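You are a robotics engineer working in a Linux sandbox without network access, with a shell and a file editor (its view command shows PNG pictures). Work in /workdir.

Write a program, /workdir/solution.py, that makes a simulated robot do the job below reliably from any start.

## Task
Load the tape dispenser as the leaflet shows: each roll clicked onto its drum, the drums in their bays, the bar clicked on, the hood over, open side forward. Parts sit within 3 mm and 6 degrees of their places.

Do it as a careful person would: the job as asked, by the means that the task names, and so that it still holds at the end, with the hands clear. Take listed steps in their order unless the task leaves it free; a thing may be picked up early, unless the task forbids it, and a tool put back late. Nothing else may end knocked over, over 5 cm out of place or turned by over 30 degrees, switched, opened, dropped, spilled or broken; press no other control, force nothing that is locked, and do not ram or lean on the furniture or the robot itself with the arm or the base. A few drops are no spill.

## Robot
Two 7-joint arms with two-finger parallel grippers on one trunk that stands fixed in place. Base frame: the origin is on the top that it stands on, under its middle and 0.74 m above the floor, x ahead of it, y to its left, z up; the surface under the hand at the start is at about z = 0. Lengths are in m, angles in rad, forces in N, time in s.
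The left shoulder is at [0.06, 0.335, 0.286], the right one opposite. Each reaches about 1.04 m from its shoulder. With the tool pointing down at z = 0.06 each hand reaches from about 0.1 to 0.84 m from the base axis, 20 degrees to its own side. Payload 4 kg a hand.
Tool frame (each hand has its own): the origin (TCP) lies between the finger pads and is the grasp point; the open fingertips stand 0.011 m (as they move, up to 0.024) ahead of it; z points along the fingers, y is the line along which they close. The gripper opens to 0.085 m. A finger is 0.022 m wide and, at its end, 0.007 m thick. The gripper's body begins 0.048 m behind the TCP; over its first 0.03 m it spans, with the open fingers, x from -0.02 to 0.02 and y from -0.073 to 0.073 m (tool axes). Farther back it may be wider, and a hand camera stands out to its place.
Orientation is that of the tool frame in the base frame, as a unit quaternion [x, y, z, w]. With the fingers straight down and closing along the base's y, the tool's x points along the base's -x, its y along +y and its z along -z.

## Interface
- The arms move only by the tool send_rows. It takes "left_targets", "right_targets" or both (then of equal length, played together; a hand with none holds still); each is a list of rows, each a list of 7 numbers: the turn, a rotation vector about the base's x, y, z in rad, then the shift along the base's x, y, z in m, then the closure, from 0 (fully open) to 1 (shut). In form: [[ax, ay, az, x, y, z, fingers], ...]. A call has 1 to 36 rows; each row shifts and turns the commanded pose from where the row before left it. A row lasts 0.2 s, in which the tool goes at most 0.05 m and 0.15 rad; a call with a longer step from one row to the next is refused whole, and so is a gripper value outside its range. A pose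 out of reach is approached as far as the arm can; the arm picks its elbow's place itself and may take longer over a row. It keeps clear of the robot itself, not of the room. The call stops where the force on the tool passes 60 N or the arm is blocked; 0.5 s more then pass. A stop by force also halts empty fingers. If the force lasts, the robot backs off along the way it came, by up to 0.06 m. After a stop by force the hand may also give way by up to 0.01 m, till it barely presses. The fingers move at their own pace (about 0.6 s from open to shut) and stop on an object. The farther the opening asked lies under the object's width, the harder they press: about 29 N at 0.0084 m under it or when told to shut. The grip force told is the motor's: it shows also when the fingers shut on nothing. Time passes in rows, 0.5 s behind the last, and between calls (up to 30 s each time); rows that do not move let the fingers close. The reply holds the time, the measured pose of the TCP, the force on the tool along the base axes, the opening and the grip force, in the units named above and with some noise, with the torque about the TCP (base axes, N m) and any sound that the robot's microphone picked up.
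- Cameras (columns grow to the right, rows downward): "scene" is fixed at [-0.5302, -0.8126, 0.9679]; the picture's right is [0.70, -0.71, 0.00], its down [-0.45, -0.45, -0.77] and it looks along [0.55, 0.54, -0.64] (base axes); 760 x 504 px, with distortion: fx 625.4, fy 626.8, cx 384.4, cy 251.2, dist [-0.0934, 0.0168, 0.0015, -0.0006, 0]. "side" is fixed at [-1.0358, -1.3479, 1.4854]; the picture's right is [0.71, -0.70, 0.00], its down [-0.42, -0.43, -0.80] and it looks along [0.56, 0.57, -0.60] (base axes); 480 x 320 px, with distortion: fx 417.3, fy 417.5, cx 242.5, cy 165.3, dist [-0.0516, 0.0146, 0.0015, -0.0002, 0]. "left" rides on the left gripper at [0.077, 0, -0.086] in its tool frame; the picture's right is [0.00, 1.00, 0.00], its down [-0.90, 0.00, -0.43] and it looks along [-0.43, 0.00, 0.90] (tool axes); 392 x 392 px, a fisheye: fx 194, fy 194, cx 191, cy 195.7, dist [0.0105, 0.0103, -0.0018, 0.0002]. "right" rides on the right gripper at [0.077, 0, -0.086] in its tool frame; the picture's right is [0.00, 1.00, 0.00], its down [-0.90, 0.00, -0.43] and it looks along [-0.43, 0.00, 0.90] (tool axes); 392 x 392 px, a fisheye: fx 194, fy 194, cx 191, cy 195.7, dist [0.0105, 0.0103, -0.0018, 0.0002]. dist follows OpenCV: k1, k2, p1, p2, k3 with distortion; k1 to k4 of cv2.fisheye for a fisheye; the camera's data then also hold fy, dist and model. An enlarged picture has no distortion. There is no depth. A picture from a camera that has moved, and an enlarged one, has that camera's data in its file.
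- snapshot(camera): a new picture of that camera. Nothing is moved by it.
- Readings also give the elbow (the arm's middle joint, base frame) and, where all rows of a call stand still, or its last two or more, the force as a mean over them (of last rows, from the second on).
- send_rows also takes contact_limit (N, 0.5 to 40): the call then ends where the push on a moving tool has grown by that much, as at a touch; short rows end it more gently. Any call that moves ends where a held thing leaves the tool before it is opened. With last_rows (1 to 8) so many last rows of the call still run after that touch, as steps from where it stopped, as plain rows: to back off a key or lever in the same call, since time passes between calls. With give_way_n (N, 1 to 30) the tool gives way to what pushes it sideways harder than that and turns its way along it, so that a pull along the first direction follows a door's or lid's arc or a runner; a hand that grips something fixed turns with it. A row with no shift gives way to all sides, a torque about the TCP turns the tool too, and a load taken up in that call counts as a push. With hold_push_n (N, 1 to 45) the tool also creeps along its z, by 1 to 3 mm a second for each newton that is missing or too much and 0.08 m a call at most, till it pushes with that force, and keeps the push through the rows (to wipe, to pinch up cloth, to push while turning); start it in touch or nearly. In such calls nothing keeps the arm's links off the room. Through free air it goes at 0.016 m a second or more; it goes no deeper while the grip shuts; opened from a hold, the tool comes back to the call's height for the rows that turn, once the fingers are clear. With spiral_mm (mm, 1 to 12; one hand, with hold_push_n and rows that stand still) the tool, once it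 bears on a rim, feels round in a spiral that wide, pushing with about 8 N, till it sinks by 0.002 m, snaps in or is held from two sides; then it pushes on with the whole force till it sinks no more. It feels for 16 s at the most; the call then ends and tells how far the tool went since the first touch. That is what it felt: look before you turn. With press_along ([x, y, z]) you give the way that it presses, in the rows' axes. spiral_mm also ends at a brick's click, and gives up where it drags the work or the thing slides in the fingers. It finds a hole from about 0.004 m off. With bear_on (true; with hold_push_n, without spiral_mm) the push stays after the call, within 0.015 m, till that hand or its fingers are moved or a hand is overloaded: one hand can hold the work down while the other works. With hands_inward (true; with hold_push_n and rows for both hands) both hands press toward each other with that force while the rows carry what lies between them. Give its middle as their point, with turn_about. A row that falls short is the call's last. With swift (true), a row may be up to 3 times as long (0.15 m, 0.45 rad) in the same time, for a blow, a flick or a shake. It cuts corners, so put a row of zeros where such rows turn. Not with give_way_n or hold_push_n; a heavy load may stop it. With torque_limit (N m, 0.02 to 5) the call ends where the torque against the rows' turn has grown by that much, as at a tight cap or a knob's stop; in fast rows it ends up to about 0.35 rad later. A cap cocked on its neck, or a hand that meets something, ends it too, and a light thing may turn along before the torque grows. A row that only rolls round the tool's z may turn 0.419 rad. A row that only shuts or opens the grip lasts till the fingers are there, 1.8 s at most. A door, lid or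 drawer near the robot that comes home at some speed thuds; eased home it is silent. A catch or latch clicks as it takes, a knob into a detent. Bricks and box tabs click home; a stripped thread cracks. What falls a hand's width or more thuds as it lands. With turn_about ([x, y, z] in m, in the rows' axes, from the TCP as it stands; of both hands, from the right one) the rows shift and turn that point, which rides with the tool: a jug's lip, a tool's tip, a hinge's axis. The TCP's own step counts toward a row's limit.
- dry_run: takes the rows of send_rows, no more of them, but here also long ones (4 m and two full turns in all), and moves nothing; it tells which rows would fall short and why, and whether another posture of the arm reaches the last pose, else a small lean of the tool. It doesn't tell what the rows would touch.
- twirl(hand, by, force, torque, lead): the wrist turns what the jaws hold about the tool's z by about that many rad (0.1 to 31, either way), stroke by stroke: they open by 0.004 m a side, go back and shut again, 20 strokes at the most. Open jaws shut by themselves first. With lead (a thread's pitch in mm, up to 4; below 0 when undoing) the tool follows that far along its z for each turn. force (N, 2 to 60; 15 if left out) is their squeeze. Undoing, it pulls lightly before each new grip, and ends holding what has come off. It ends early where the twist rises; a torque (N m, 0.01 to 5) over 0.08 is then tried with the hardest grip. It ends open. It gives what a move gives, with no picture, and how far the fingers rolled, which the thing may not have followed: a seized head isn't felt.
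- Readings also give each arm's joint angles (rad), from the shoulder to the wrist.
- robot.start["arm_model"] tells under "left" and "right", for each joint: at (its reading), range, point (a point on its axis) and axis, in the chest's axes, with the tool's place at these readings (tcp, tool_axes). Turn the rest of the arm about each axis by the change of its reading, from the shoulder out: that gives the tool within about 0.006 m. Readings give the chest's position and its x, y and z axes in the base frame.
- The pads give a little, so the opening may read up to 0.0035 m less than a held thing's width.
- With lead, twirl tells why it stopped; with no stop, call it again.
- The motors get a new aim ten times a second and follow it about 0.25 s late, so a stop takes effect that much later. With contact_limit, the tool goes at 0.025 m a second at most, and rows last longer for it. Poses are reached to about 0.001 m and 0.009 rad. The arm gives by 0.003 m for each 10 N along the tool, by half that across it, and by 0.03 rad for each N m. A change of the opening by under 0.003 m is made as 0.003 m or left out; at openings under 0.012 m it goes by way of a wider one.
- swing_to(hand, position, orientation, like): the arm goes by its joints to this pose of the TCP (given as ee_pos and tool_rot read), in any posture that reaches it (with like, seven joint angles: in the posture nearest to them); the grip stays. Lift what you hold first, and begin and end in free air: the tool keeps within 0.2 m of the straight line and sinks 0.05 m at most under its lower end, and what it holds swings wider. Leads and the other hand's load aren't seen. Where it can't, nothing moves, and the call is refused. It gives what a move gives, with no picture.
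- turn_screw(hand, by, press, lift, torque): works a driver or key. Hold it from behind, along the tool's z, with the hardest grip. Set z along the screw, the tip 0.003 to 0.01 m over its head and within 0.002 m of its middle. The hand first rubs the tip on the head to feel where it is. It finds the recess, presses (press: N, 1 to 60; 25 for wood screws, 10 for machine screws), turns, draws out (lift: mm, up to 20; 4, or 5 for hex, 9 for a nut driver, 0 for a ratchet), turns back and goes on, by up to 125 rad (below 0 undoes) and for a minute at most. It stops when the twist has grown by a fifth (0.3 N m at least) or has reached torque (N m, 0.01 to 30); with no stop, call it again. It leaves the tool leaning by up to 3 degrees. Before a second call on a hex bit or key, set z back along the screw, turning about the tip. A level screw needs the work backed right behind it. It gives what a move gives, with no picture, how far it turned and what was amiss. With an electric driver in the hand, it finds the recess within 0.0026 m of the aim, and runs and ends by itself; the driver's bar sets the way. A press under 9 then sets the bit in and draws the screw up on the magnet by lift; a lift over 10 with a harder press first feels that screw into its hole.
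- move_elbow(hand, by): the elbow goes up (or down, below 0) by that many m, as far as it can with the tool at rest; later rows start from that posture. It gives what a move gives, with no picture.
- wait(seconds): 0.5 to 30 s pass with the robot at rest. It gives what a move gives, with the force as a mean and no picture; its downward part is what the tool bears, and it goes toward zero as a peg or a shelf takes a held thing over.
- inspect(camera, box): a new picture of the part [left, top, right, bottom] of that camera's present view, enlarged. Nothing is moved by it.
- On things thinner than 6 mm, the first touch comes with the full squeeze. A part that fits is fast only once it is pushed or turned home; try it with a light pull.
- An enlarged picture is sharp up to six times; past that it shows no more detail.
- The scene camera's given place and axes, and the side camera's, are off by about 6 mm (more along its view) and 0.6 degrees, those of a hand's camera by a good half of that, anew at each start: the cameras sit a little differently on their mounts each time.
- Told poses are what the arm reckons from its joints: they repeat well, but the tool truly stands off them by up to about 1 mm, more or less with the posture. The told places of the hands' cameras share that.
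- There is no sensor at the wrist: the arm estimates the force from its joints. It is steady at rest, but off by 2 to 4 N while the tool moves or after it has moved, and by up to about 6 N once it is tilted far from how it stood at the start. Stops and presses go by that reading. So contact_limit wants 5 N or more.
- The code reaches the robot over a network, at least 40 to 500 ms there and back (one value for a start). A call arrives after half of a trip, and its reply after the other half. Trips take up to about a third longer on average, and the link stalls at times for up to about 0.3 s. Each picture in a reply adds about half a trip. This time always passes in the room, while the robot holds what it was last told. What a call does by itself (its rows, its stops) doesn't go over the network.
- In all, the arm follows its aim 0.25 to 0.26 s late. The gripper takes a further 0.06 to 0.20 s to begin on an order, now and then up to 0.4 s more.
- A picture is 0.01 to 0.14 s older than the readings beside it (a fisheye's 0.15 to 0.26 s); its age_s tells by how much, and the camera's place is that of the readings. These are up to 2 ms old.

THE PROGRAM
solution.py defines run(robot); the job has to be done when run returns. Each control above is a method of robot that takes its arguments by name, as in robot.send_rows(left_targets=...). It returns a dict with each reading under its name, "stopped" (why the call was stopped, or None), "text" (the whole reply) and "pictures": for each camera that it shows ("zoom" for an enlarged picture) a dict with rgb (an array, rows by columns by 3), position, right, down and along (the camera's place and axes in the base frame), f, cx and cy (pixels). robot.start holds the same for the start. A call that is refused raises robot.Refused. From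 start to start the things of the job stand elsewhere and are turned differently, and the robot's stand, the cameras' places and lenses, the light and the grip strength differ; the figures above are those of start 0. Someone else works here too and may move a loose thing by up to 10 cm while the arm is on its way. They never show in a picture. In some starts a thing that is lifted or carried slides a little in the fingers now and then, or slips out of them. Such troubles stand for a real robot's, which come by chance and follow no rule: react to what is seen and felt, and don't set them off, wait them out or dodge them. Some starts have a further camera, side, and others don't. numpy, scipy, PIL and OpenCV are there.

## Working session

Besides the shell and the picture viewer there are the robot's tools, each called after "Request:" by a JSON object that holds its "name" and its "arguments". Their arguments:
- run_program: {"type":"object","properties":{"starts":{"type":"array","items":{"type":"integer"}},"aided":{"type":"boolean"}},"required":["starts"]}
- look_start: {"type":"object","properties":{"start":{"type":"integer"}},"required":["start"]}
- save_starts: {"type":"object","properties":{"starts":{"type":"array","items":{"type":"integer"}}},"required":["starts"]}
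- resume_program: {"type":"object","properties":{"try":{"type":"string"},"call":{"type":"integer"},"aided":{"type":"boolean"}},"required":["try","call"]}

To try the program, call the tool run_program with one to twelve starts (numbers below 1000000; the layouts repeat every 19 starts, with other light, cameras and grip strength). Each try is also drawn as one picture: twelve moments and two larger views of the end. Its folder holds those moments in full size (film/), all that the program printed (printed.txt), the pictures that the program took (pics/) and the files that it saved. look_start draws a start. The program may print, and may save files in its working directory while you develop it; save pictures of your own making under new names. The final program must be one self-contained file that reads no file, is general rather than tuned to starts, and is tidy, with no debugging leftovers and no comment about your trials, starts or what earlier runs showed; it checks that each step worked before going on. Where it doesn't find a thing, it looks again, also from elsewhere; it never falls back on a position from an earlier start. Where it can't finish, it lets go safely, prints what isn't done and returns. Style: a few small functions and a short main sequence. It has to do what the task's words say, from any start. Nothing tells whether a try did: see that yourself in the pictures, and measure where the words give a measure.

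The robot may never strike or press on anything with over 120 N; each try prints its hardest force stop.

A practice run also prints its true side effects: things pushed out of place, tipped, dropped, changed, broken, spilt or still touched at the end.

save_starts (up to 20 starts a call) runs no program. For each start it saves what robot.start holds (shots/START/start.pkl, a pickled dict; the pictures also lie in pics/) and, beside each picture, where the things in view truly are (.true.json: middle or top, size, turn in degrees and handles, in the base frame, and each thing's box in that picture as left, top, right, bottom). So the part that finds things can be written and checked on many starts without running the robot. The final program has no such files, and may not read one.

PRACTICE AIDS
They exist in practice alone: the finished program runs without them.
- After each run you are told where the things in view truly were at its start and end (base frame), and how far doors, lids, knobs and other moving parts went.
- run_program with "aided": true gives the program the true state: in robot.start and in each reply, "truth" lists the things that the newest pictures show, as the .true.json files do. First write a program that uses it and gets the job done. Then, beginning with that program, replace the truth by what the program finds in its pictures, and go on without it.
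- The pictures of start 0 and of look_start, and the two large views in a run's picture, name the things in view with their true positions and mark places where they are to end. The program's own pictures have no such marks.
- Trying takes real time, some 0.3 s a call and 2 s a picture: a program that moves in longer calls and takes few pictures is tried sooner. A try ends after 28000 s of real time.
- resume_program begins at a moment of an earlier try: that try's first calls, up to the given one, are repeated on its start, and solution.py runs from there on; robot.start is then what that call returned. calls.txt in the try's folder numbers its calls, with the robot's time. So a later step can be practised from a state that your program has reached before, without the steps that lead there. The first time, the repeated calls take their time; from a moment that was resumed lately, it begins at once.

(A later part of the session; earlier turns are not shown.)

```bash
cd /workdir; wc -l src/*.py; cat mk.sh; ls dev runs | head -80; cut -c1-200 runs/020_start0/log.txt | tail -60
```

```text
  276 src/a_shapes.py
  110 src/b_arm.py
  151 src/c_vision.py
   96 src/d_search.py
   97 src/e_things.py
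  260 src/f_hand.py
  317 src/g_look.py
  395 src/h_job.py
 1702 total
#!/bin/bash
cd /workdir; if [ "$1" = final ]; then cat src/*.py > solution.py; else cat src/*.py dev/hook.py > solution.py; fi; python3 -m py_compile solution.py && (python3 -m pyflakes solution.py 2>/dev/null | head); wc -l solution.py
dev:
base0.py
built.py
e1.py
e2.py
e3.py
e4.py
e5.py
e6.py
e7.py
e8.py
ed.py
geofit.py
hook.py
kin0.py
lay.py
lib.py
m1.py
m14.npy
m14b.npy
m14r.npy
m2.py
m3.py
m4.py
m5.py
meas.py
r1.py
r2.py
r3.py
r4.py
r5.py
res.py
shape0.py
t1.py
t2.py
t3.py
t4.py

runs:
002_start5
003_start12
004_start14
005_start5
006_start5
007_start0
007_start1
007_start10
007_start15
007_start18
007_start2
007_start3
007_start4
007_start6
007_start7
007_start8
007_start9
008_start0
009_start0
010_start0
011_start0
012_start0
013_start0
014_start0
015_start0
016_start0
017_start0
018_start0
019_start0
020_start0
  926.2   fit#82 loaded blue drum r1 share 0.80 d [-0.62 -1.82  0.18] 0.6deg err [-0.77 -0.25  0.41] tilt 44.7/45 yaw 45.4/-80.0 0.1s
  929.5   hold off [ 0.68  0.11 -0.47] [ 0.05  0.46 -0.06  1.36 -0.78  1.44  0.24]
  932.7   width 52.400000000000006 0.0
  932.7 PRINT the fingers missed the loaded blue drum; trying again
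  932.7 hand_over left
  932.7 travel left [ 1.14  0.41 -0.    1.19 -0.05  1.38  0.26] [ 0.27 -0.16  0.36] 10deg
  951.1 locate_load 10.1 28.9
  951.1   fit#83 loaded blue drum l1 share 0.77 d [ 0.41  0.73 -0.23] 0.4deg err [0.91 0.87 0.57] tilt 8.8/9 yaw 54.6/-80.0 0.1s
  951.1 travel right [-0.94  0.49  0.    2.13 -0.65  1.84  1.29] [ 0.27 -0.31  0.34] 81deg
  956.7   fit#84 loaded blue drum r1 share 0.80 d [-1.72 -0.63 -0.81] 0.4deg err [-0.61  0.21 -0.01] tilt 9.1/9 yaw 54.9/-80.0 0.1s
  959.0   fit#85 loaded blue drum r1 share 0.83 d [-1.2  -1.21 -0.98] 0.4deg err [-0.15 -0.32 -0.29] tilt 9.3/9 yaw 54.6/-80.0 0.1s
  962.2   hold off [-0.34  0.59 -0.39] [-0.81  0.43 -0.07  2.35 -0.81  1.63  1.32]
  965.4   width 52.400000000000006 0.1
  965.4 PRINT the fingers missed the loaded blue drum; trying again
  965.4 Traceback (most recent call last):
  File "solution.py", line 1561, in bring
    hand_over(bench, holder, goal)
    ~~~~~~~~~^^^^^^^^^^^^^^^^^^^^^
  File "solution.py", line 1752, in g
    _log(name,show(*a,**k)); t0=_t.process_time(); r=f(*a,**k); x=after(r,*a,**k)
                                                     ~^^^^^^^^
  File "solution.py", line 1436, in hand_over
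    close_in(bench, taker, thing, grasp, -(thing.pose @ grasp.tool)[:3, 2], (0.09, 0.035))
    ~~~~~~~~^^^^^^^^^^^^^^^^^^^^^^^^^^^^^^^^^^^^^^^^^^^^^^^^^^^^^^^^^^^^^^^^^^^^^^^^^^^^^^
  File "solution.py", line 1367, in close_in
    hand.take_hold(thing, grasp)
    ~~~~~~~~~~~~~~^^^^^^^^^^^^^^
  File "solution.py", line 1770, in _t2
    try: _th(self,t,g)
         ~~~^^^^^^^^^^
  File "solution.py", line 839, in take_hold
    raise Trouble(f"the fingers missed the {thing.name}")
<run_path>.Trouble: the fingers missed the loaded blue drum

During handling of the above exception, another exception occurred:

Traceback (most recent call last):
  File "solution.py", line 1780, in run
    try: _run(robot)
         ~~~~^^^^^^^
  File "solution.py", line 1796, in _run
    body(b)
    ~~~~^^^
  File "solution.py", line 1787, in body
    for c in ('red','blue'): insist(b,fill_bay,c)
                             ~~~~~~^^^^^^^^^^^^^^
  File "solution.py", line 1601, in insist
    return step(bench, *arguments)
  File "solution.py", line 1671, in fill_bay
    bring(bench, loaded, goal, lambda: is_at(loaded, goal))
    ~~~~~^^^^^^^^^^^^^^^^^^^^^^^^^^^^^^^^^^^^^^^^^^^^^^^^^^
  File "solution.py", line 1565, in bring
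    print(f"{trouble}; trying again")
    ~~~~~^^^^^^^^^^^^^^^^^^^^^^^^^^^^
  File "solution.py", line 1715, in print
    if _S['np']>_S.get('maxp',14): raise RuntimeError('too many troubles')
                                   ^^^^^^^^^^^^^^^^^^^^^^^^^^^^^^^^^^^^^^^
RuntimeError: too many troubles

  965.4 END cpu 127.29319645
```

```bash
cd /workdir; cat src/a_shapes.py src/b_arm.py
```

```text
"""Loads the tape dispenser: rolls onto drums, drums into their bays, then the bar and the hood.

Every thing has a small solid model. The models are found in the pictures by their edges and
colours, and the same models keep the arms clear of the things. A pose is a 4 x 4 matrix.
"""
import itertools
from collections import namedtuple
from functools import lru_cache

import cv2
import numpy as np
from scipy.optimize import least_squares
from scipy.sparse.csgraph import dijkstra
from scipy.spatial import ConvexHull, cKDTree
from scipy.spatial.distance import cdist
from scipy.spatial.transform import Rotation

MM = 0.001
DEG = np.pi / 180
X, Y, Z = np.eye(3)
RANDOM = np.random.default_rng(0)


class Trouble(Exception):
    """A step didn't work out."""


class Missing(Trouble):
    """A thing can't be found."""


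class Refusal(Trouble):
    """The robot won't do a call."""


# ---------------------------------------------------------------- poses

def frame(shift=(0, 0, 0), turn=(0, 0, 0)):
    pose = np.eye(4)
    pose[:3, :3] = Rotation.from_rotvec(turn).as_matrix()
    pose[:3, 3] = shift
    return pose


def spin(angle, axis=Z):
    return frame(turn=angle * np.asarray(axis))


def raised(pose, height):
    return frame(height * Z) @ pose


def axes_frame(y, z, origin=(0, 0, 0)):
    pose = frame(origin)
    pose[:3, :3] = np.column_stack([np.cross(y, z), y, z])
    return pose


def inverse(pose):
    return np.linalg.inv(pose)


def carry(pose, points):
    """The points as one pose, or each of a stack of poses, places them."""
    points = np.asarray(points, float)
    if points.ndim == 1:
        return pose[..., :3, :3] @ points + pose[..., :3, 3]
    return points @ np.swapaxes(pose[..., :3, :3], -1, -2) + pose[..., None, :3, 3]


def unit(v):
    return v / np.maximum(np.linalg.norm(v, axis=-1, keepdims=True), 1e-12)


def turn_between(a, b):
    return Rotation.from_matrix(b[..., :3, :3] @ np.swapaxes(a[..., :3, :3], -1, -2)).as_rotvec()


def apart(a, b):
    """Distance and angle between poses."""
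    return (np.linalg.norm(a[..., :3, 3] - b[..., :3, 3], axis=-1),
            np.linalg.norm(turn_between(a, b), axis=-1))


# ---------------------------------------------------------------- solid models (sizes in mm)

def box(x0, x1, y0, y1, z0, z1):
    return np.array(list(itertools.product((x0, x1), (y0, y1), (z0, z1))), float)


def circle(x, y, radius, z, count=24):
    angle = np.arange(count) * 2 * np.pi / count
    return np.column_stack([x + radius * np.cos(angle), y + radius * np.sin(angle), z + 0 * angle])


def peg(x, y, radius, z0, z1, top=None, count=24):
    return np.vstack([circle(x, y, radius, z0, count), circle(x, y, top or radius, z1, count)])


def slab(x0, x1, outline):
    """An outline in y and z, drawn out along x."""
    return np.array([(x, y, z) for x in (x0, x1) for y, z in outline], float)


def ring_edges(x, y, radius, z):
    points = circle(x, y, radius, z, max(12, int(2 * radius)))
    out = unit(points - (x, y, z))
    return np.stack([points * MM, np.cross(Z, out), 0 * out + Z, out], 1)


def hull_edges(hull, step):
    """Samples along the edges: place, direction and the normals of the two faces."""
    samples = []
    for face, (corners, neighbours) in enumerate(zip(hull.simplices, hull.neighbors)):
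        for k, other in enumerate(neighbours):
            n1, n2 = hull.equations[[face, other], :3]
            if face < other and n1 @ n2 < 0.9999:
                a, b = hull.points[np.delete(corners, k)]
                count = max(1, round(np.linalg.norm(b - a) / step))
                samples += [(a + (b - a) * (i + 0.5) / count, unit(b - a), n1, n2) for i in range(count)]
    return np.array(samples)


def hull_skin(hull, step=4 * MM):
    samples = []
    for a, b, c in hull.points[hull.simplices]:
        count = int(max(np.linalg.norm([b - a, c - a, c - b], axis=1)) / step) + 1
        u, v = np.nonzero(np.add.outer(np.arange(count + 1), np.arange(count + 1)) <= count)
        samples.append(a + np.outer(u / count, b - a) + np.outer(v / count, c - a))
    return np.vstack(samples)


def thinned(points, step):
    """Indices of one point for each cell of a grid."""
    return np.unique(np.floor(points / step + 0.37), axis=0, return_index=True)[1]


def inside(solids, points):
    return np.any([np.all(points @ s[:, :3].T + s[:, 3] < 0, 1) for s in solids], 0)


def hidden(solids, points, eye):
    """Which points have one of the convex solids between them and the eye."""
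    covered = np.zeros(len(points), bool)
    for planes in solids:
        height = points @ planes[:, :3].T + planes[:, 3] + 0.3 * MM
        rise = (eye - points) @ planes[:, :3].T
        cross = -height / np.where(np.abs(rise) < 1e-12, 1e-12, rise)
        enter = np.where(rise < 0, cross, 0).max(1).clip(0)
        covered |= enter < np.where(rise > -1e-12, cross, 1).min(1).clip(None, 1)
    return covered


class Shape:
    """Convex pieces, given by their corners, with rings drawn on them and patches of colour."""

    def __init__(self, pieces, paint, rings=(), drawn=None, clear=(), step=3):
        def hulls(corner_sets):
            return [ConvexHull(corners * MM) for corners in corner_sets]

        def planes(hull):
            return np.unique(hull.equations.round(7), axis=0)

        self.solids = [planes(h) for h in hulls(pieces)]
        every = hulls([*pieces, *clear])
        edges = np.concatenate([hull_edges(h, step * MM) for h in (hulls(drawn) if drawn else every)])
        if not drawn:
            place, _, n1, n2 = edges.transpose(1, 0, 2)
            filled = sum(inside([planes(h) for h in every], place + 0.4 * MM * (i * n1 + j * n2))
                         for i, j in ((1, -1), (1, 1), (-1, 1)))
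            edges = edges[filled % 2 == 0]
        self.edges = np.concatenate([edges] + [ring_edges(*ring) for ring in rings])
        skin = np.vstack([hull_skin(h) for h in every])
        self.skin = skin[thinned(skin, 3 * MM)]
        self.paint = {colour: np.array(points, float) * MM for colour, points in paint.items()}

    def visible(self, eye):
        """The edge samples that show from a place given in the shape's own frame."""
        place, _, n1, n2 = self.edges.transpose(1, 0, 2)
        facing1, facing2 = np.sum(n1 * (eye - place), 1), np.sum(n2 * (eye - place), 1)
        edges = self.edges[(np.sum(n1 * n2, 1) < 0.9) | (facing1 * facing2 < 0)]
        return edges[~hidden(self.solids, edges[:, 0], eye)]


def lattice(xs, ys, z):
    return list(itertools.product(xs, ys, [z]))


ROLL_WIDTH = {"yellow": 12, "red": 24, "blue": 36}
BAY_X = {"yellow": -60, "red": -12, "blue": 48}
AXLE_Y, AXLE_Z = 16, 70
ROLL_OUTER, ROLL_INNER, ROLL_SEAT = 45.5, 38, 13
POST_X, POST_Y, POST_Z = 72, -70, 52
PLATE_Z = 14
HOLES_X, HOLE_FLOOR = (-102, 0, 102), 4
QUARTERS = [spin(k * 90 * DEG) for k in range(4)]


def dispenser_shape():
    pieces = [box(-105, 105, -86, 86, 0, PLATE_Z)]
    for x, web in ((-81, (-7, 0)), (-39, (-1.5, 1.5)), (15, (-1.5, 1.5)), (81, (0, 7))):
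        for side in (-1, 1):
            outline = ((5.4, PLATE_Z), (36, PLATE_Z), (17, 84), (10.4, 84), (5.4, 76))
            pieces.append(slab(x - 7, x + 7, [(AXLE_Y + side * y, z) for y, z in outline]))
        pieces.append(box(x - 7, x + 7, AXLE_Y - 5.4, AXLE_Y + 5.4, PLATE_Z, 65))
        pieces.append(box(x + web[0], x + web[1], AXLE_Y - 5.4, AXLE_Y + 5.4, 65, 76))
    for side in (-1, 1):
        pieces.append(peg(side * POST_X, POST_Y, 6, PLATE_Z, POST_Z))
        pieces.append(peg(side * POST_X, POST_Y, 2.7, POST_Z, 62))
        pieces += [box(side * 88 - 10, side * 88 + 10, y - 2, y + 2, PLATE_Z, 20) for y in (-42, 74.5)]
    dots = {"yellow": -61, "red": -12, "blue": 49}
    paint = {"teal": lattice(range(-96, 97, 24), (-78, -34, 16, 64), PLATE_Z)}
    return Shape(pieces, paint, rings=[(x, -51, 8.5, PLATE_Z) for x in dots.values()], step=4)


def drum_pieces(width):
    top = ROLL_SEAT + width
    spoke = slab(-2, 2, ((0, ROLL_SEAT), (37.5, ROLL_SEAT), (37.5, top - 4), (34.5, top), (0, top)))
    arms = [carry(turn, piece) for turn in QUARTERS for piece in (spoke, box(-5, 5, 0, 43, 10, ROLL_SEAT))]
    return [peg(0, 0, 5, 0, top + 13), peg(0, 0, 10, 10, top)] + arms


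def drum_paint(colour):
    top = ROLL_SEAT + ROLL_WIDTH[colour]
    return {colour: [carry(turn, (r, 0, top - 1)) for turn in QUARTERS for r in (6, 14, 22, 30)]}


def roll_pieces(z0, z1):
    rims = [circle(0, 0, r, z) for r in (ROLL_INNER + 0.6, ROLL_OUTER - 0.3) for z in (z0 + 0.3, z1 - 0.3)]
    return [np.vstack([rim[[k - 1, k]] for rim in rims]) for k in range(24)]


def roll_shape(width, z=0):
    return Shape(roll_pieces(z, z + width), {"cream": circle(0, 0, 41.7, z + width)},
                 rings=[(0, 0, ROLL_INNER, z), (0, 0, ROLL_INNER, z + width)],
                 drawn=[peg(0, 0, ROLL_OUTER, z, z + width, count=64)])


def loaded_shape(colour):
    shape = Shape(drum_pieces(ROLL_WIDTH[colour]), drum_paint(colour), step=2.5)
    roll = roll_shape(ROLL_WIDTH[colour], ROLL_SEAT)
    shape.solids += roll.solids
    shape.edges = np.concatenate([shape.edges, roll.edges])
    shape.skin = np.vstack([shape.skin, roll.skin])
    shape.paint.update(roll.paint)
    return shape


def bar_shape():
    return Shape([box(-88, 88, -8, 8, -6, 6)], {"steel": lattice(range(-56, 57, 14), [0], 6)},
                 rings=[(x, 0, 3, z) for x in (-POST_X, POST_X) for z in (-6, 6)])


def hood_shape():
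    plates = [box(-89, 89, -55, 55, 109, 112), box(-89, 89, 52, 55, 0, 109), box(-89, 89, -55, -52, 78, 109)]
    ends = [box(-92, -89, -55, 55, 0, 112), box(89, 92, -55, 55, 0, 112)]
    return Shape([peg(0, 0, 11.5, 112, 115), peg(0, 0, 9.5, 115, 135)],
                 {"black": [*circle(0, 0, 4, 132, 6), *circle(0, 0, 4, 122, 6)]}, clear=plates + ends)


def board_shape():
    paint = {"wood": lattice((-140, -70, -35, 35, 70, 140), (-36, -18, 18, 36), PLATE_Z)}
    return Shape([box(-150, 150, -48, 48, 0, PLATE_Z)], paint,
                 rings=[(x, 0, 5.3, PLATE_Z) for x in HOLES_X], step=5)


def leaflet_shape():
    sheet = [(x, -96 + 148 * k, 265 * k) for x in range(-180, 181, 40) for k in (0.12, 0.36, 0.6, 0.84)]
    return Shape([slab(-210, 210, ((-96, 0), (52, 266), (96, 0)))], {"cream": sheet}, step=10)


def carton_shape():
    return Shape([box(-100, 100, -55, 55, 0, 110)], {"wood": lattice(range(-80, 81, 40), (-40, 0, 40), 110)},
                 step=6)


# ---------------------------------------------------------------- the robot's body

SIDES = ("left", "right")
OPEN = 0.085
PAD_HALF = 0.011


def tip_reach(opening):
    """How far the fingertips stand ahead of the TCP."""
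    return 0.011 + np.sqrt(0.0567 ** 2 - (opening / 2 - 0.0055) ** 2) - 0.043


def box_balls(x0, x1, y0, y1, z0, z1, radius):
    """Balls (x, y, z, radius) that fill a box given in mm."""
    spans = [np.linspace(a + radius, b - radius, int(np.ceil((b - a - 2 * radius) / (1.5 * radius))) + 1)
             if b - a > 2 * radius else [(a + b) / 2] for a, b in ((x0, x1), (y0, y1), (z0, z1))]
    return np.array(list(itertools.product(*spans, [radius]))) * MM


def rod_balls(a, b, radius, count):
    """Balls along the line from a to b, or along each of many such lines."""
    centres = a[..., None, :] + np.linspace(0, 1, count)[:, None] * (b - a)[..., None, :]
    return np.concatenate([centres, np.full((*centres.shape[:-1], 1), radius)], -1)


@lru_cache(maxsize=None)
def hand_balls(opening):
    gap, tip = opening / 2 / MM, tip_reach(opening) / MM
    finger = np.vstack([box_balls(-12, 12, gap - 0.5, gap + 8, tip - 16, tip + 0.5, 4.3),
                        box_balls(-12.5, 12.5, gap - 0.5, gap + 13.5, tip - 42, tip - 7, 7),
                        box_balls(-16, 16, gap, gap + 31, tip - 64, tip - 33, 13),
                        box_balls(-22, 22, 0, 64 + gap / 4, -98, -42, 22)])
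    return np.vstack([finger, finger * (1, -1, 1, 1), box_balls(-40, 40, -40, 40, -190, -80, 40),
                      box_balls(-57, -25, -28, 28, -122, -78, 16), box_balls(30, 98, -26, 26, -116, -80, 18),
                      box_balls(30, 78, -48, 48, -168, -132, 18)])


def placed_balls(pose, balls):
    centres = carry(pose, balls[:, :3])
    return np.concatenate([centres, np.broadcast_to(balls[:, 3:], (*centres.shape[:-1], 1))], -1)


MAST = np.vstack([box_balls(-58, 58, -58, 58, -30, 110, 58), box_balls(-130, 90, -45, 45, 60, 130, 35),
                  rod_balls(np.array([0.01, 0, 0.1]), np.array([-0.21, 0, 0.95]), 0.03, 30),
                  box_balls(-260, -120, -80, 80, 850, 980, 60)])


class Chain:
    """Kinematics of one arm, for many postures at once."""

    def __init__(self, start, side):
        model = start["arm_model"][side]
        chest = axes_frame(*np.array(start["chest axes"])[1:], start["chest position"])
        self.zero, self.limits = np.array(model["at"]), np.array(model["range"])
        self.points = carry(chest, model["point"])
        self.axes = unit(np.array(model["axis"]) @ chest[:3, :3].T)
        self.cross = np.cross(np.eye(3), self.axes[:, None])
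        self.tool = chest @ axes_frame(*unit(np.array(model["tool_axes"]))[1:], model["tcp"])
        self.column = rod_balls(self.points[0] * (1, 1, 0), self.points[1] + 0.02 * Z, 0.06, 10)

    def forward(self, joints):
        """Tool poses, and a point and the axis of each joint."""
        turn = (np.atleast_2d(joints) - self.zero)[..., None, None]
        steps = np.eye(3) + np.sin(turn) * self.cross + (1 - np.cos(turn)) * (self.cross @ self.cross)
        link = np.tile(np.eye(4), (len(turn), 1, 1))
        points, axes = [], []
        for k in range(7):
            points.append(carry(link, self.points[k]))
            axes.append(link[:, :3, :3] @ self.axes[k])
            link[:, :3, :3] = link[:, :3, :3] @ steps[:, k]
            link[:, :3, 3] = points[-1] - link[:, :3, :3] @ self.points[k]
        return link @ self.tool, np.stack(points, 1), np.stack(axes, 1)

    def facing(self, bearing, lean=0.3, bend=1.7):
        """Elbow-up postures toward these bearings, with the tool pointing down."""
        bearing = np.atleast_1d(bearing)
        joints = np.tile([0, lean, 0, bend, 0, np.pi - lean - bend, 0.0], (len(bearing), 1))
        joints[:, 0] = bearing * self.axes[0, 2]
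        return joints

    def solve(self, poses, joints=None):
        """Postures with the elbow up that reach the poses, and which of them do."""
        if joints is None:
            wrist = carry(poses, -0.31 * Z) - self.points[0]
            joints = self.facing(np.arctan2(wrist[:, 1], wrist[:, 0]).clip(-2.6, 2.6))
            tool, _, axes = self.forward(joints)
            joints[:, 6] = np.arctan2(np.sum(np.cross(tool[:, :3, 1], poses[:, :3, 1]) * axes[:, 6], 1),
                                      np.sum(tool[:, :3, 1] * poses[:, :3, 1], 1))
        joints = np.array(np.broadcast_to(joints, (len(poses), 7)))
        for rounds_left in range(28, 0, -1):
            tool, points, axes = self.forward(joints)
            miss = np.hstack([poses[:, :3, 3] - tool[:, :3, 3], 0.3 * turn_between(tool, poses)])
            rates = np.concatenate([np.cross(axes, tool[:, None, :3, 3] - points), 0.3 * axes], 2)
            drift = np.outer(-0.3 * joints[:, 2] * (rounds_left > 5), np.eye(7)[2])
            wanted = miss - np.einsum("nj,nji->ni", drift, rates)
            damped = np.swapaxes(rates, 1, 2) @ rates + 2e-4 * np.eye(6)
            step = drift + (rates @ np.linalg.solve(damped, wanted[..., None]))[..., 0]
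            joints += step / np.maximum(1, np.abs(step).max(1, keepdims=True) / 0.4)
            joints[:, 6] = (joints[:, 6] + np.pi) % (2 * np.pi) - np.pi
            joints[:, :6] = joints[:, :6].clip(self.limits[:6, 0] + 0.04, self.limits[:6, 1] - 0.04)
        return joints, (np.linalg.norm(miss, axis=1) < 0.5 * MM) & (np.abs(joints[:, 6]) < 2.9)

    def balls(self, joints, carried):
        """The moving links, then the balls that ride with the tool."""
        tool, points, _ = self.forward(joints)
        shoulder, elbow, wrist = points[:, 1], points[:, 3], points[:, 5]
        return np.concatenate([rod_balls(shoulder, elbow, 0.064, 10)[:, 2:], rod_balls(elbow, wrist, 0.058, 8),
                               rod_balls(wrist, carry(tool, -0.19 * Z), 0.05, 4), placed_balls(tool, carried)], 1)
```

```bash
cd /workdir; cat src/f_hand.py
```

```text
# ---------------------------------------------------------------- moving

class Hand:
    """One arm: its readings, its moves and what it holds."""

    def __init__(self, bench, side):
        self.bench, self.side = bench, side
        self.chain = Chain(bench.robot.start, side)
        self.eye = inverse(self.pose) @ camera_pose(bench.robot.start["pictures"][side])
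        self.asked = self.opening
        self.load, self.grip, self.width = None, None, 0
        self.shunned = []

    def reading(self, name):
        return self.bench.state[f"{self.side}_{name}"]

    @property
    def pose(self):
        return frame(self.reading("ee_pos"), Rotation.from_quat(self.reading("tool_rot")).as_rotvec())

    @property
    def joints(self):
        return np.array(self.reading("joint angles"))

    @property
    def opening(self):
        return float(np.clip(self.reading("gripper_width"), 0, OPEN))

    @property
    def squeeze(self):
        return self.reading("finger_force")

    @property
    def other(self):
        return next(hand for hand in self.bench.hands if hand is not self)

    def carried(self):
        """The hand and its load as balls in the tool's frame."""
        if not self.load:
            return hand_balls(self.opening)
        points = carry(self.grip, self.load.probes)
        return np.vstack([hand_balls(self.opening), np.c_[points, np.full(len(points), 4 * MM)]])

    def body(self):
        return self.chain.balls(self.joints, hand_balls(self.opening))[0]

    def send(self, steps, **limits):
        rows = [[*map(float, step), 1 - self.asked / OPEN] for step in steps]
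        return self.bench.call("send_rows", **{f"{self.side}_targets": rows}, **limits)

    def set_opening(self, opening):
        if abs(opening - self.asked) > 1e-4:
            self.asked = opening
            self.send([np.zeros(6)])

    def move(self, pose, speed=0.025, **limits):
        """Goes straight to the pose; tells whether the move was stopped."""
        way = np.r_[turn_between(self.pose, pose), pose[:3, 3] - self.pose[:3, 3]]
        count = min(36, int(max(np.linalg.norm(way[:3]) / 0.1, np.linalg.norm(way[3:]) / speed)) + 1)
        return bool(self.send([way / count] * count, **limits)["stopped"])

    def reach(self, pose, **limits):
        """A straight move that has to arrive."""
        for _ in range(3):
            self.move(pose, **limits)
            self.check_load()
            distance, angle = apart(self.pose, pose)
            if distance < 3 * MM and angle < 2 * DEG:
                return
        self.shunned.append(pose)
        raise Trouble(f"the {self.side} hand was held up")

    def swing(self, joints, halvings=2):
        """Goes by the joints, in legs that are short enough to follow the planned way."""
        for goal in np.linspace(self.joints, joints, int(np.abs(joints - self.joints).max() / 1.3) + 2)[1:]:
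            pose = self.chain.forward(goal)[0][0]
            try:
                self.bench.call("swing_to", hand=self.side, position=pose[:3, 3].tolist(), like=goal.tolist(),
                                orientation=Rotation.from_matrix(pose[:3, :3]).as_quat().tolist())
            except Refusal:
                if halvings:
                    self.swing((self.joints + goal) / 2, halvings - 1)
                    self.swing(goal, halvings - 1)
            self.check_load()
            if apart(self.pose, pose)[0] > 0.015:
                raise Trouble(f"the {self.side} arm didn't get through")

    def shut_gently(self, opening):
        """Grips with about 2 N: any more would flatten a ring too much for its drum."""
        for _ in range(12):
            self.set_opening(opening + 5 * MM)
            self.asked = opening
            self.send([np.zeros(6)] * 4)
            if 1.2 < self.squeeze < 3 or opening < 6 * MM:
                return
            if self.squeeze < 2:
                opening -= (1.5 - self.squeeze) * 0.25 * MM
            else:
                opening = max(opening + 0.2 * MM, self.opening - 0.6 * MM)

    def take_hold(self, thing, grasp):
        if thing.soft:
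            self.shut_gently(grasp.width)
        else:
            self.set_opening(0)
        if abs(self.opening - grasp.width) > 3.5 * MM or self.squeeze < 0.5:
            self.set_opening(grasp.opening)
            thing.sure = False
            raise Trouble(f"the fingers missed the {thing.name}")
        self.load, self.grip, self.width = thing, inverse(self.pose) @ thing.pose, self.opening

    def let_go(self, opening):
        self.load = None
        self.set_opening(opening)

    def check_load(self, unseen=False):
        if self.load and (self.opening < self.width / 2 or unseen and self.squeeze < 0.5):
            thing, self.load = self.load, None
            thing.sure = False
            raise Trouble(f"the {thing.name} slipped out")


class Room:
    """What one arm has to keep clear of."""

    def __init__(self, hand, without=(), other_arm=True, extra=MAST[:0]):
        self.hand, things = hand, hand.bench.things
        skins = [carry(t.pose, t.shape.skin) for t in things.values()
                 if t.pose is not None and t is not hand.load and t not in without]
        self.things = cKDTree(np.vstack(skins + [-Z]))
        self.balls = np.vstack([MAST, extra, hand.other.chain.column] + [hand.other.body()] * other_arm)
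        self.body = cKDTree(self.balls[:, :3])
        self.wall = hand.bench.wall()

    def gaps(self, joints, carried):
        """For each posture the least gap to anything but the table, and the height of its lowest point."""
        balls = self.hand.chain.balls(joints, carried)
        centres, radii = balls[..., :3], balls[..., 3]
        distance, nearest = self.body.query(centres, k=3, distance_upper_bound=0.2)
        gap = (distance - self.balls[nearest.clip(0, len(self.balls) - 1), 3]).min(-1)
        gap = np.minimum(gap, self.things.query(centres, distance_upper_bound=0.12, eps=0.02)[0])
        gap = np.minimum(gap, centres @ self.wall[:3] + self.wall[3])
        own = np.concatenate([np.broadcast_to(self.hand.chain.column[::2], (len(balls), 5, 4)), balls[:, :5]], 1)
        far = np.linalg.norm(centres[:, 14:, None] - own[:, None, :, :3], axis=-1) - own[:, None, :, 3]
        gap[:, 14:] = np.minimum(gap[:, 14:], far.min(-1))
        return (gap - radii).min(1).clip(None, 0.06), (centres[..., 2] - radii).min(1)

    def rate(self, tools, carried, ways=(), least=3 * MM, in_tool=False, upright=0.7):
        """Cost of each tool pose, come to from these offsets, and the posture at the farthest offset."""
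        chain, hand = self.hand.chain, self.hand
        _, first, copies = np.unique(tools[:, :3].round(4) + 0.0, axis=0, return_index=True, return_inverse=True)
        tools = tools[first]
        joints, fine = chain.solve(tools)
        cost = np.where(fine, upright * (np.arccos(-tools[:, 2, 2].clip(-1, 1)) / (45 * DEG)) ** 2, np.inf)
        for pose in hand.shunned:
            distance, angle = apart(tools, pose)
            cost += 3 * np.exp(-(distance / 0.15) ** 2 - (angle / 0.5) ** 2)
        for way in (0 * Z, *ways):
            left = np.flatnonzero(cost < np.inf)
            if not len(left):
                break
            poses = tools[left]
            poses[:, :3, 3] += poses[:, :3, :3] @ way if in_tool else way
            reached, fine = chain.solve(poses, joints[left]) if way.any() else (joints[left], True)
            gap, lowest = self.gaps(reached, carried)
            fine &= (np.abs(reached - joints[left]).max(1) < 0.9) & (gap > least) & (lowest > 0)
            crowding = 3 * np.exp(-gap.clip(0) / 0.006) + 0.8 * np.exp(-gap.clip(0) / 0.03)
            cost[left] += np.where(fine, (crowding + strain(reached)) / (1 + len(ways)) ** 0.5, np.inf)
            joints[left] = reached
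        cost += 0.06 * np.abs(joints - hand.joints).max(1)
        return cost[copies.ravel()], joints[copies.ravel()]

    def route(self, goal):
        """Postures that lead to the goal through free air, high over the table."""
        start, carried = self.hand.joints, self.hand.carried()
        gap, lowest = self.gaps(np.array([start, goal]), carried)
        if gap[1] < -2 * MM or lowest[1] < 0.03:
            return None
        margin = np.minimum(0.022, np.minimum(0.7 * gap, gap - 2 * MM))
        floor = np.minimum(self.hand.bench.floor, lowest - 0.008)

        def free(joints):
            ends = np.abs(joints[:, None] - [start, goal]).max(-1) < 0.35
            gaps, heights = self.gaps(joints, carried)
            return (gaps > np.where(ends, margin, 0.022).min(1)) & (heights > floor.min())

        def leg_free(a, b):
            return free(np.linspace(a, b, int(np.abs(b - a) @ (25, 25, 15, 20, 10, 10, 4)) + 2)).all()

        if leg_free(start, goal):
            return [goal]
        between = start + RANDOM.uniform(-0.1, 1.1, (500, 1)) * (goal - start)
        drawn_in = self.hand.chain.facing(0, -0.1)[0] - between
        between += RANDOM.uniform(0, 1, (500, 1)) * drawn_in * (0, 1, 1, 1, 1, 1, 0)
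        between += RANDOM.normal(size=(500, 7)) * (0.3, 0.2, 0.05, 0.25, 0.2, 0.3, 0.3) * RANDOM.uniform(0, 1.3, (500, 1))
        between = between.clip(self.hand.chain.limits[:, 0] + 0.1, self.hand.chain.limits[:, 1] - 0.1)
        nodes = np.vstack([start, goal, between[free(between)][:200]])
        lengths, checked = cdist(*[nodes * (1, 1, 0.7, 0.8, 0.5, 0.5, 0.2)] * 2) + 0.15, set()
        for _ in range(600):
            before = dijkstra(lengths, indices=1, return_predecessors=True)[1]
            path = [0]
            while path[-1] > 1 or len(path) == 1:
                path.append(before[path[-1]])
            if path[-1] < 0:
                break
            for a, b in zip(path, path[1:]):
                if (a, b) not in checked and not leg_free(nodes[a], nodes[b]):
                    lengths[a, b] = lengths[b, a] = 0
                    break
                checked.add((a, b))
            else:
                return nodes[path[1:]]
        return None


def strain(joints):
    """A cost for postures that are stretched, twisted or near the ends of the joints."""
    size = np.abs(joints)
    return (((0.55 - size[:, 3]).clip(0) / 0.25) ** 2 + ((size[:, 3] - 2.3).clip(0) / 0.2) ** 2
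            + ((size[:, 5] - 1.8).clip(0) / 0.2) ** 2 + ((size[:, 6] - 2.4).clip(0) / 0.5) ** 2
            + 2 * size[:, 2] ** 2 + 0.1 * size[:, 4] ** 2 + 0.4 * np.exp(-(size[:, 5] / 0.25) ** 2))


def make_way(hand, postures):
    """Folds the other arm away if it is near these postures."""
    other = hand.other
    busy = hand.chain.balls(postures, hand.carried()).reshape(-1, 4)[::2]

    def gap(joints):
        balls = other.chain.balls(joints, other.carried())[:, 3::2]
        return np.array([(cdist(b[:, :3], busy[:, :3]) - b[:, 3:] - busy[:, 3]).min() for b in balls])

    if gap(other.joints)[0] > 0.09:
        return
    parks = np.vstack([other.chain.facing(np.arange(-2.1, 2.2, 0.3), lean, 1.65) for lean in (-0.1, -0.35)])
    parks[:, 6] = other.joints[6].clip(-2.5, 2.5)
    room = Room(other)
    cost = 3 * np.exp(-gap(parks) / 0.06) + 0.15 * np.abs(parks - other.joints).max(1)
    cost[room.gaps(parks, other.carried())[0] < 0.03] = np.inf
    for k in np.argsort(cost)[:3]:
        if cost[k] < np.inf and (legs := room.route(parks[k])) is not None:
            for leg in legs:
                other.swing(leg)
            return


def travel(hand, goal, other_stays=False):
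    if not other_stays:
        make_way(hand, np.linspace(hand.joints, goal, 5)[1:])
    legs = Room(hand).route(goal)
    try:
        if legs is None:
            raise Trouble(f"no free way for the {hand.side} arm")
        for leg in legs:
            hand.swing(leg)
    except Trouble:
        hand.shunned.append(hand.chain.forward(goal)[0][0])
        raise
```

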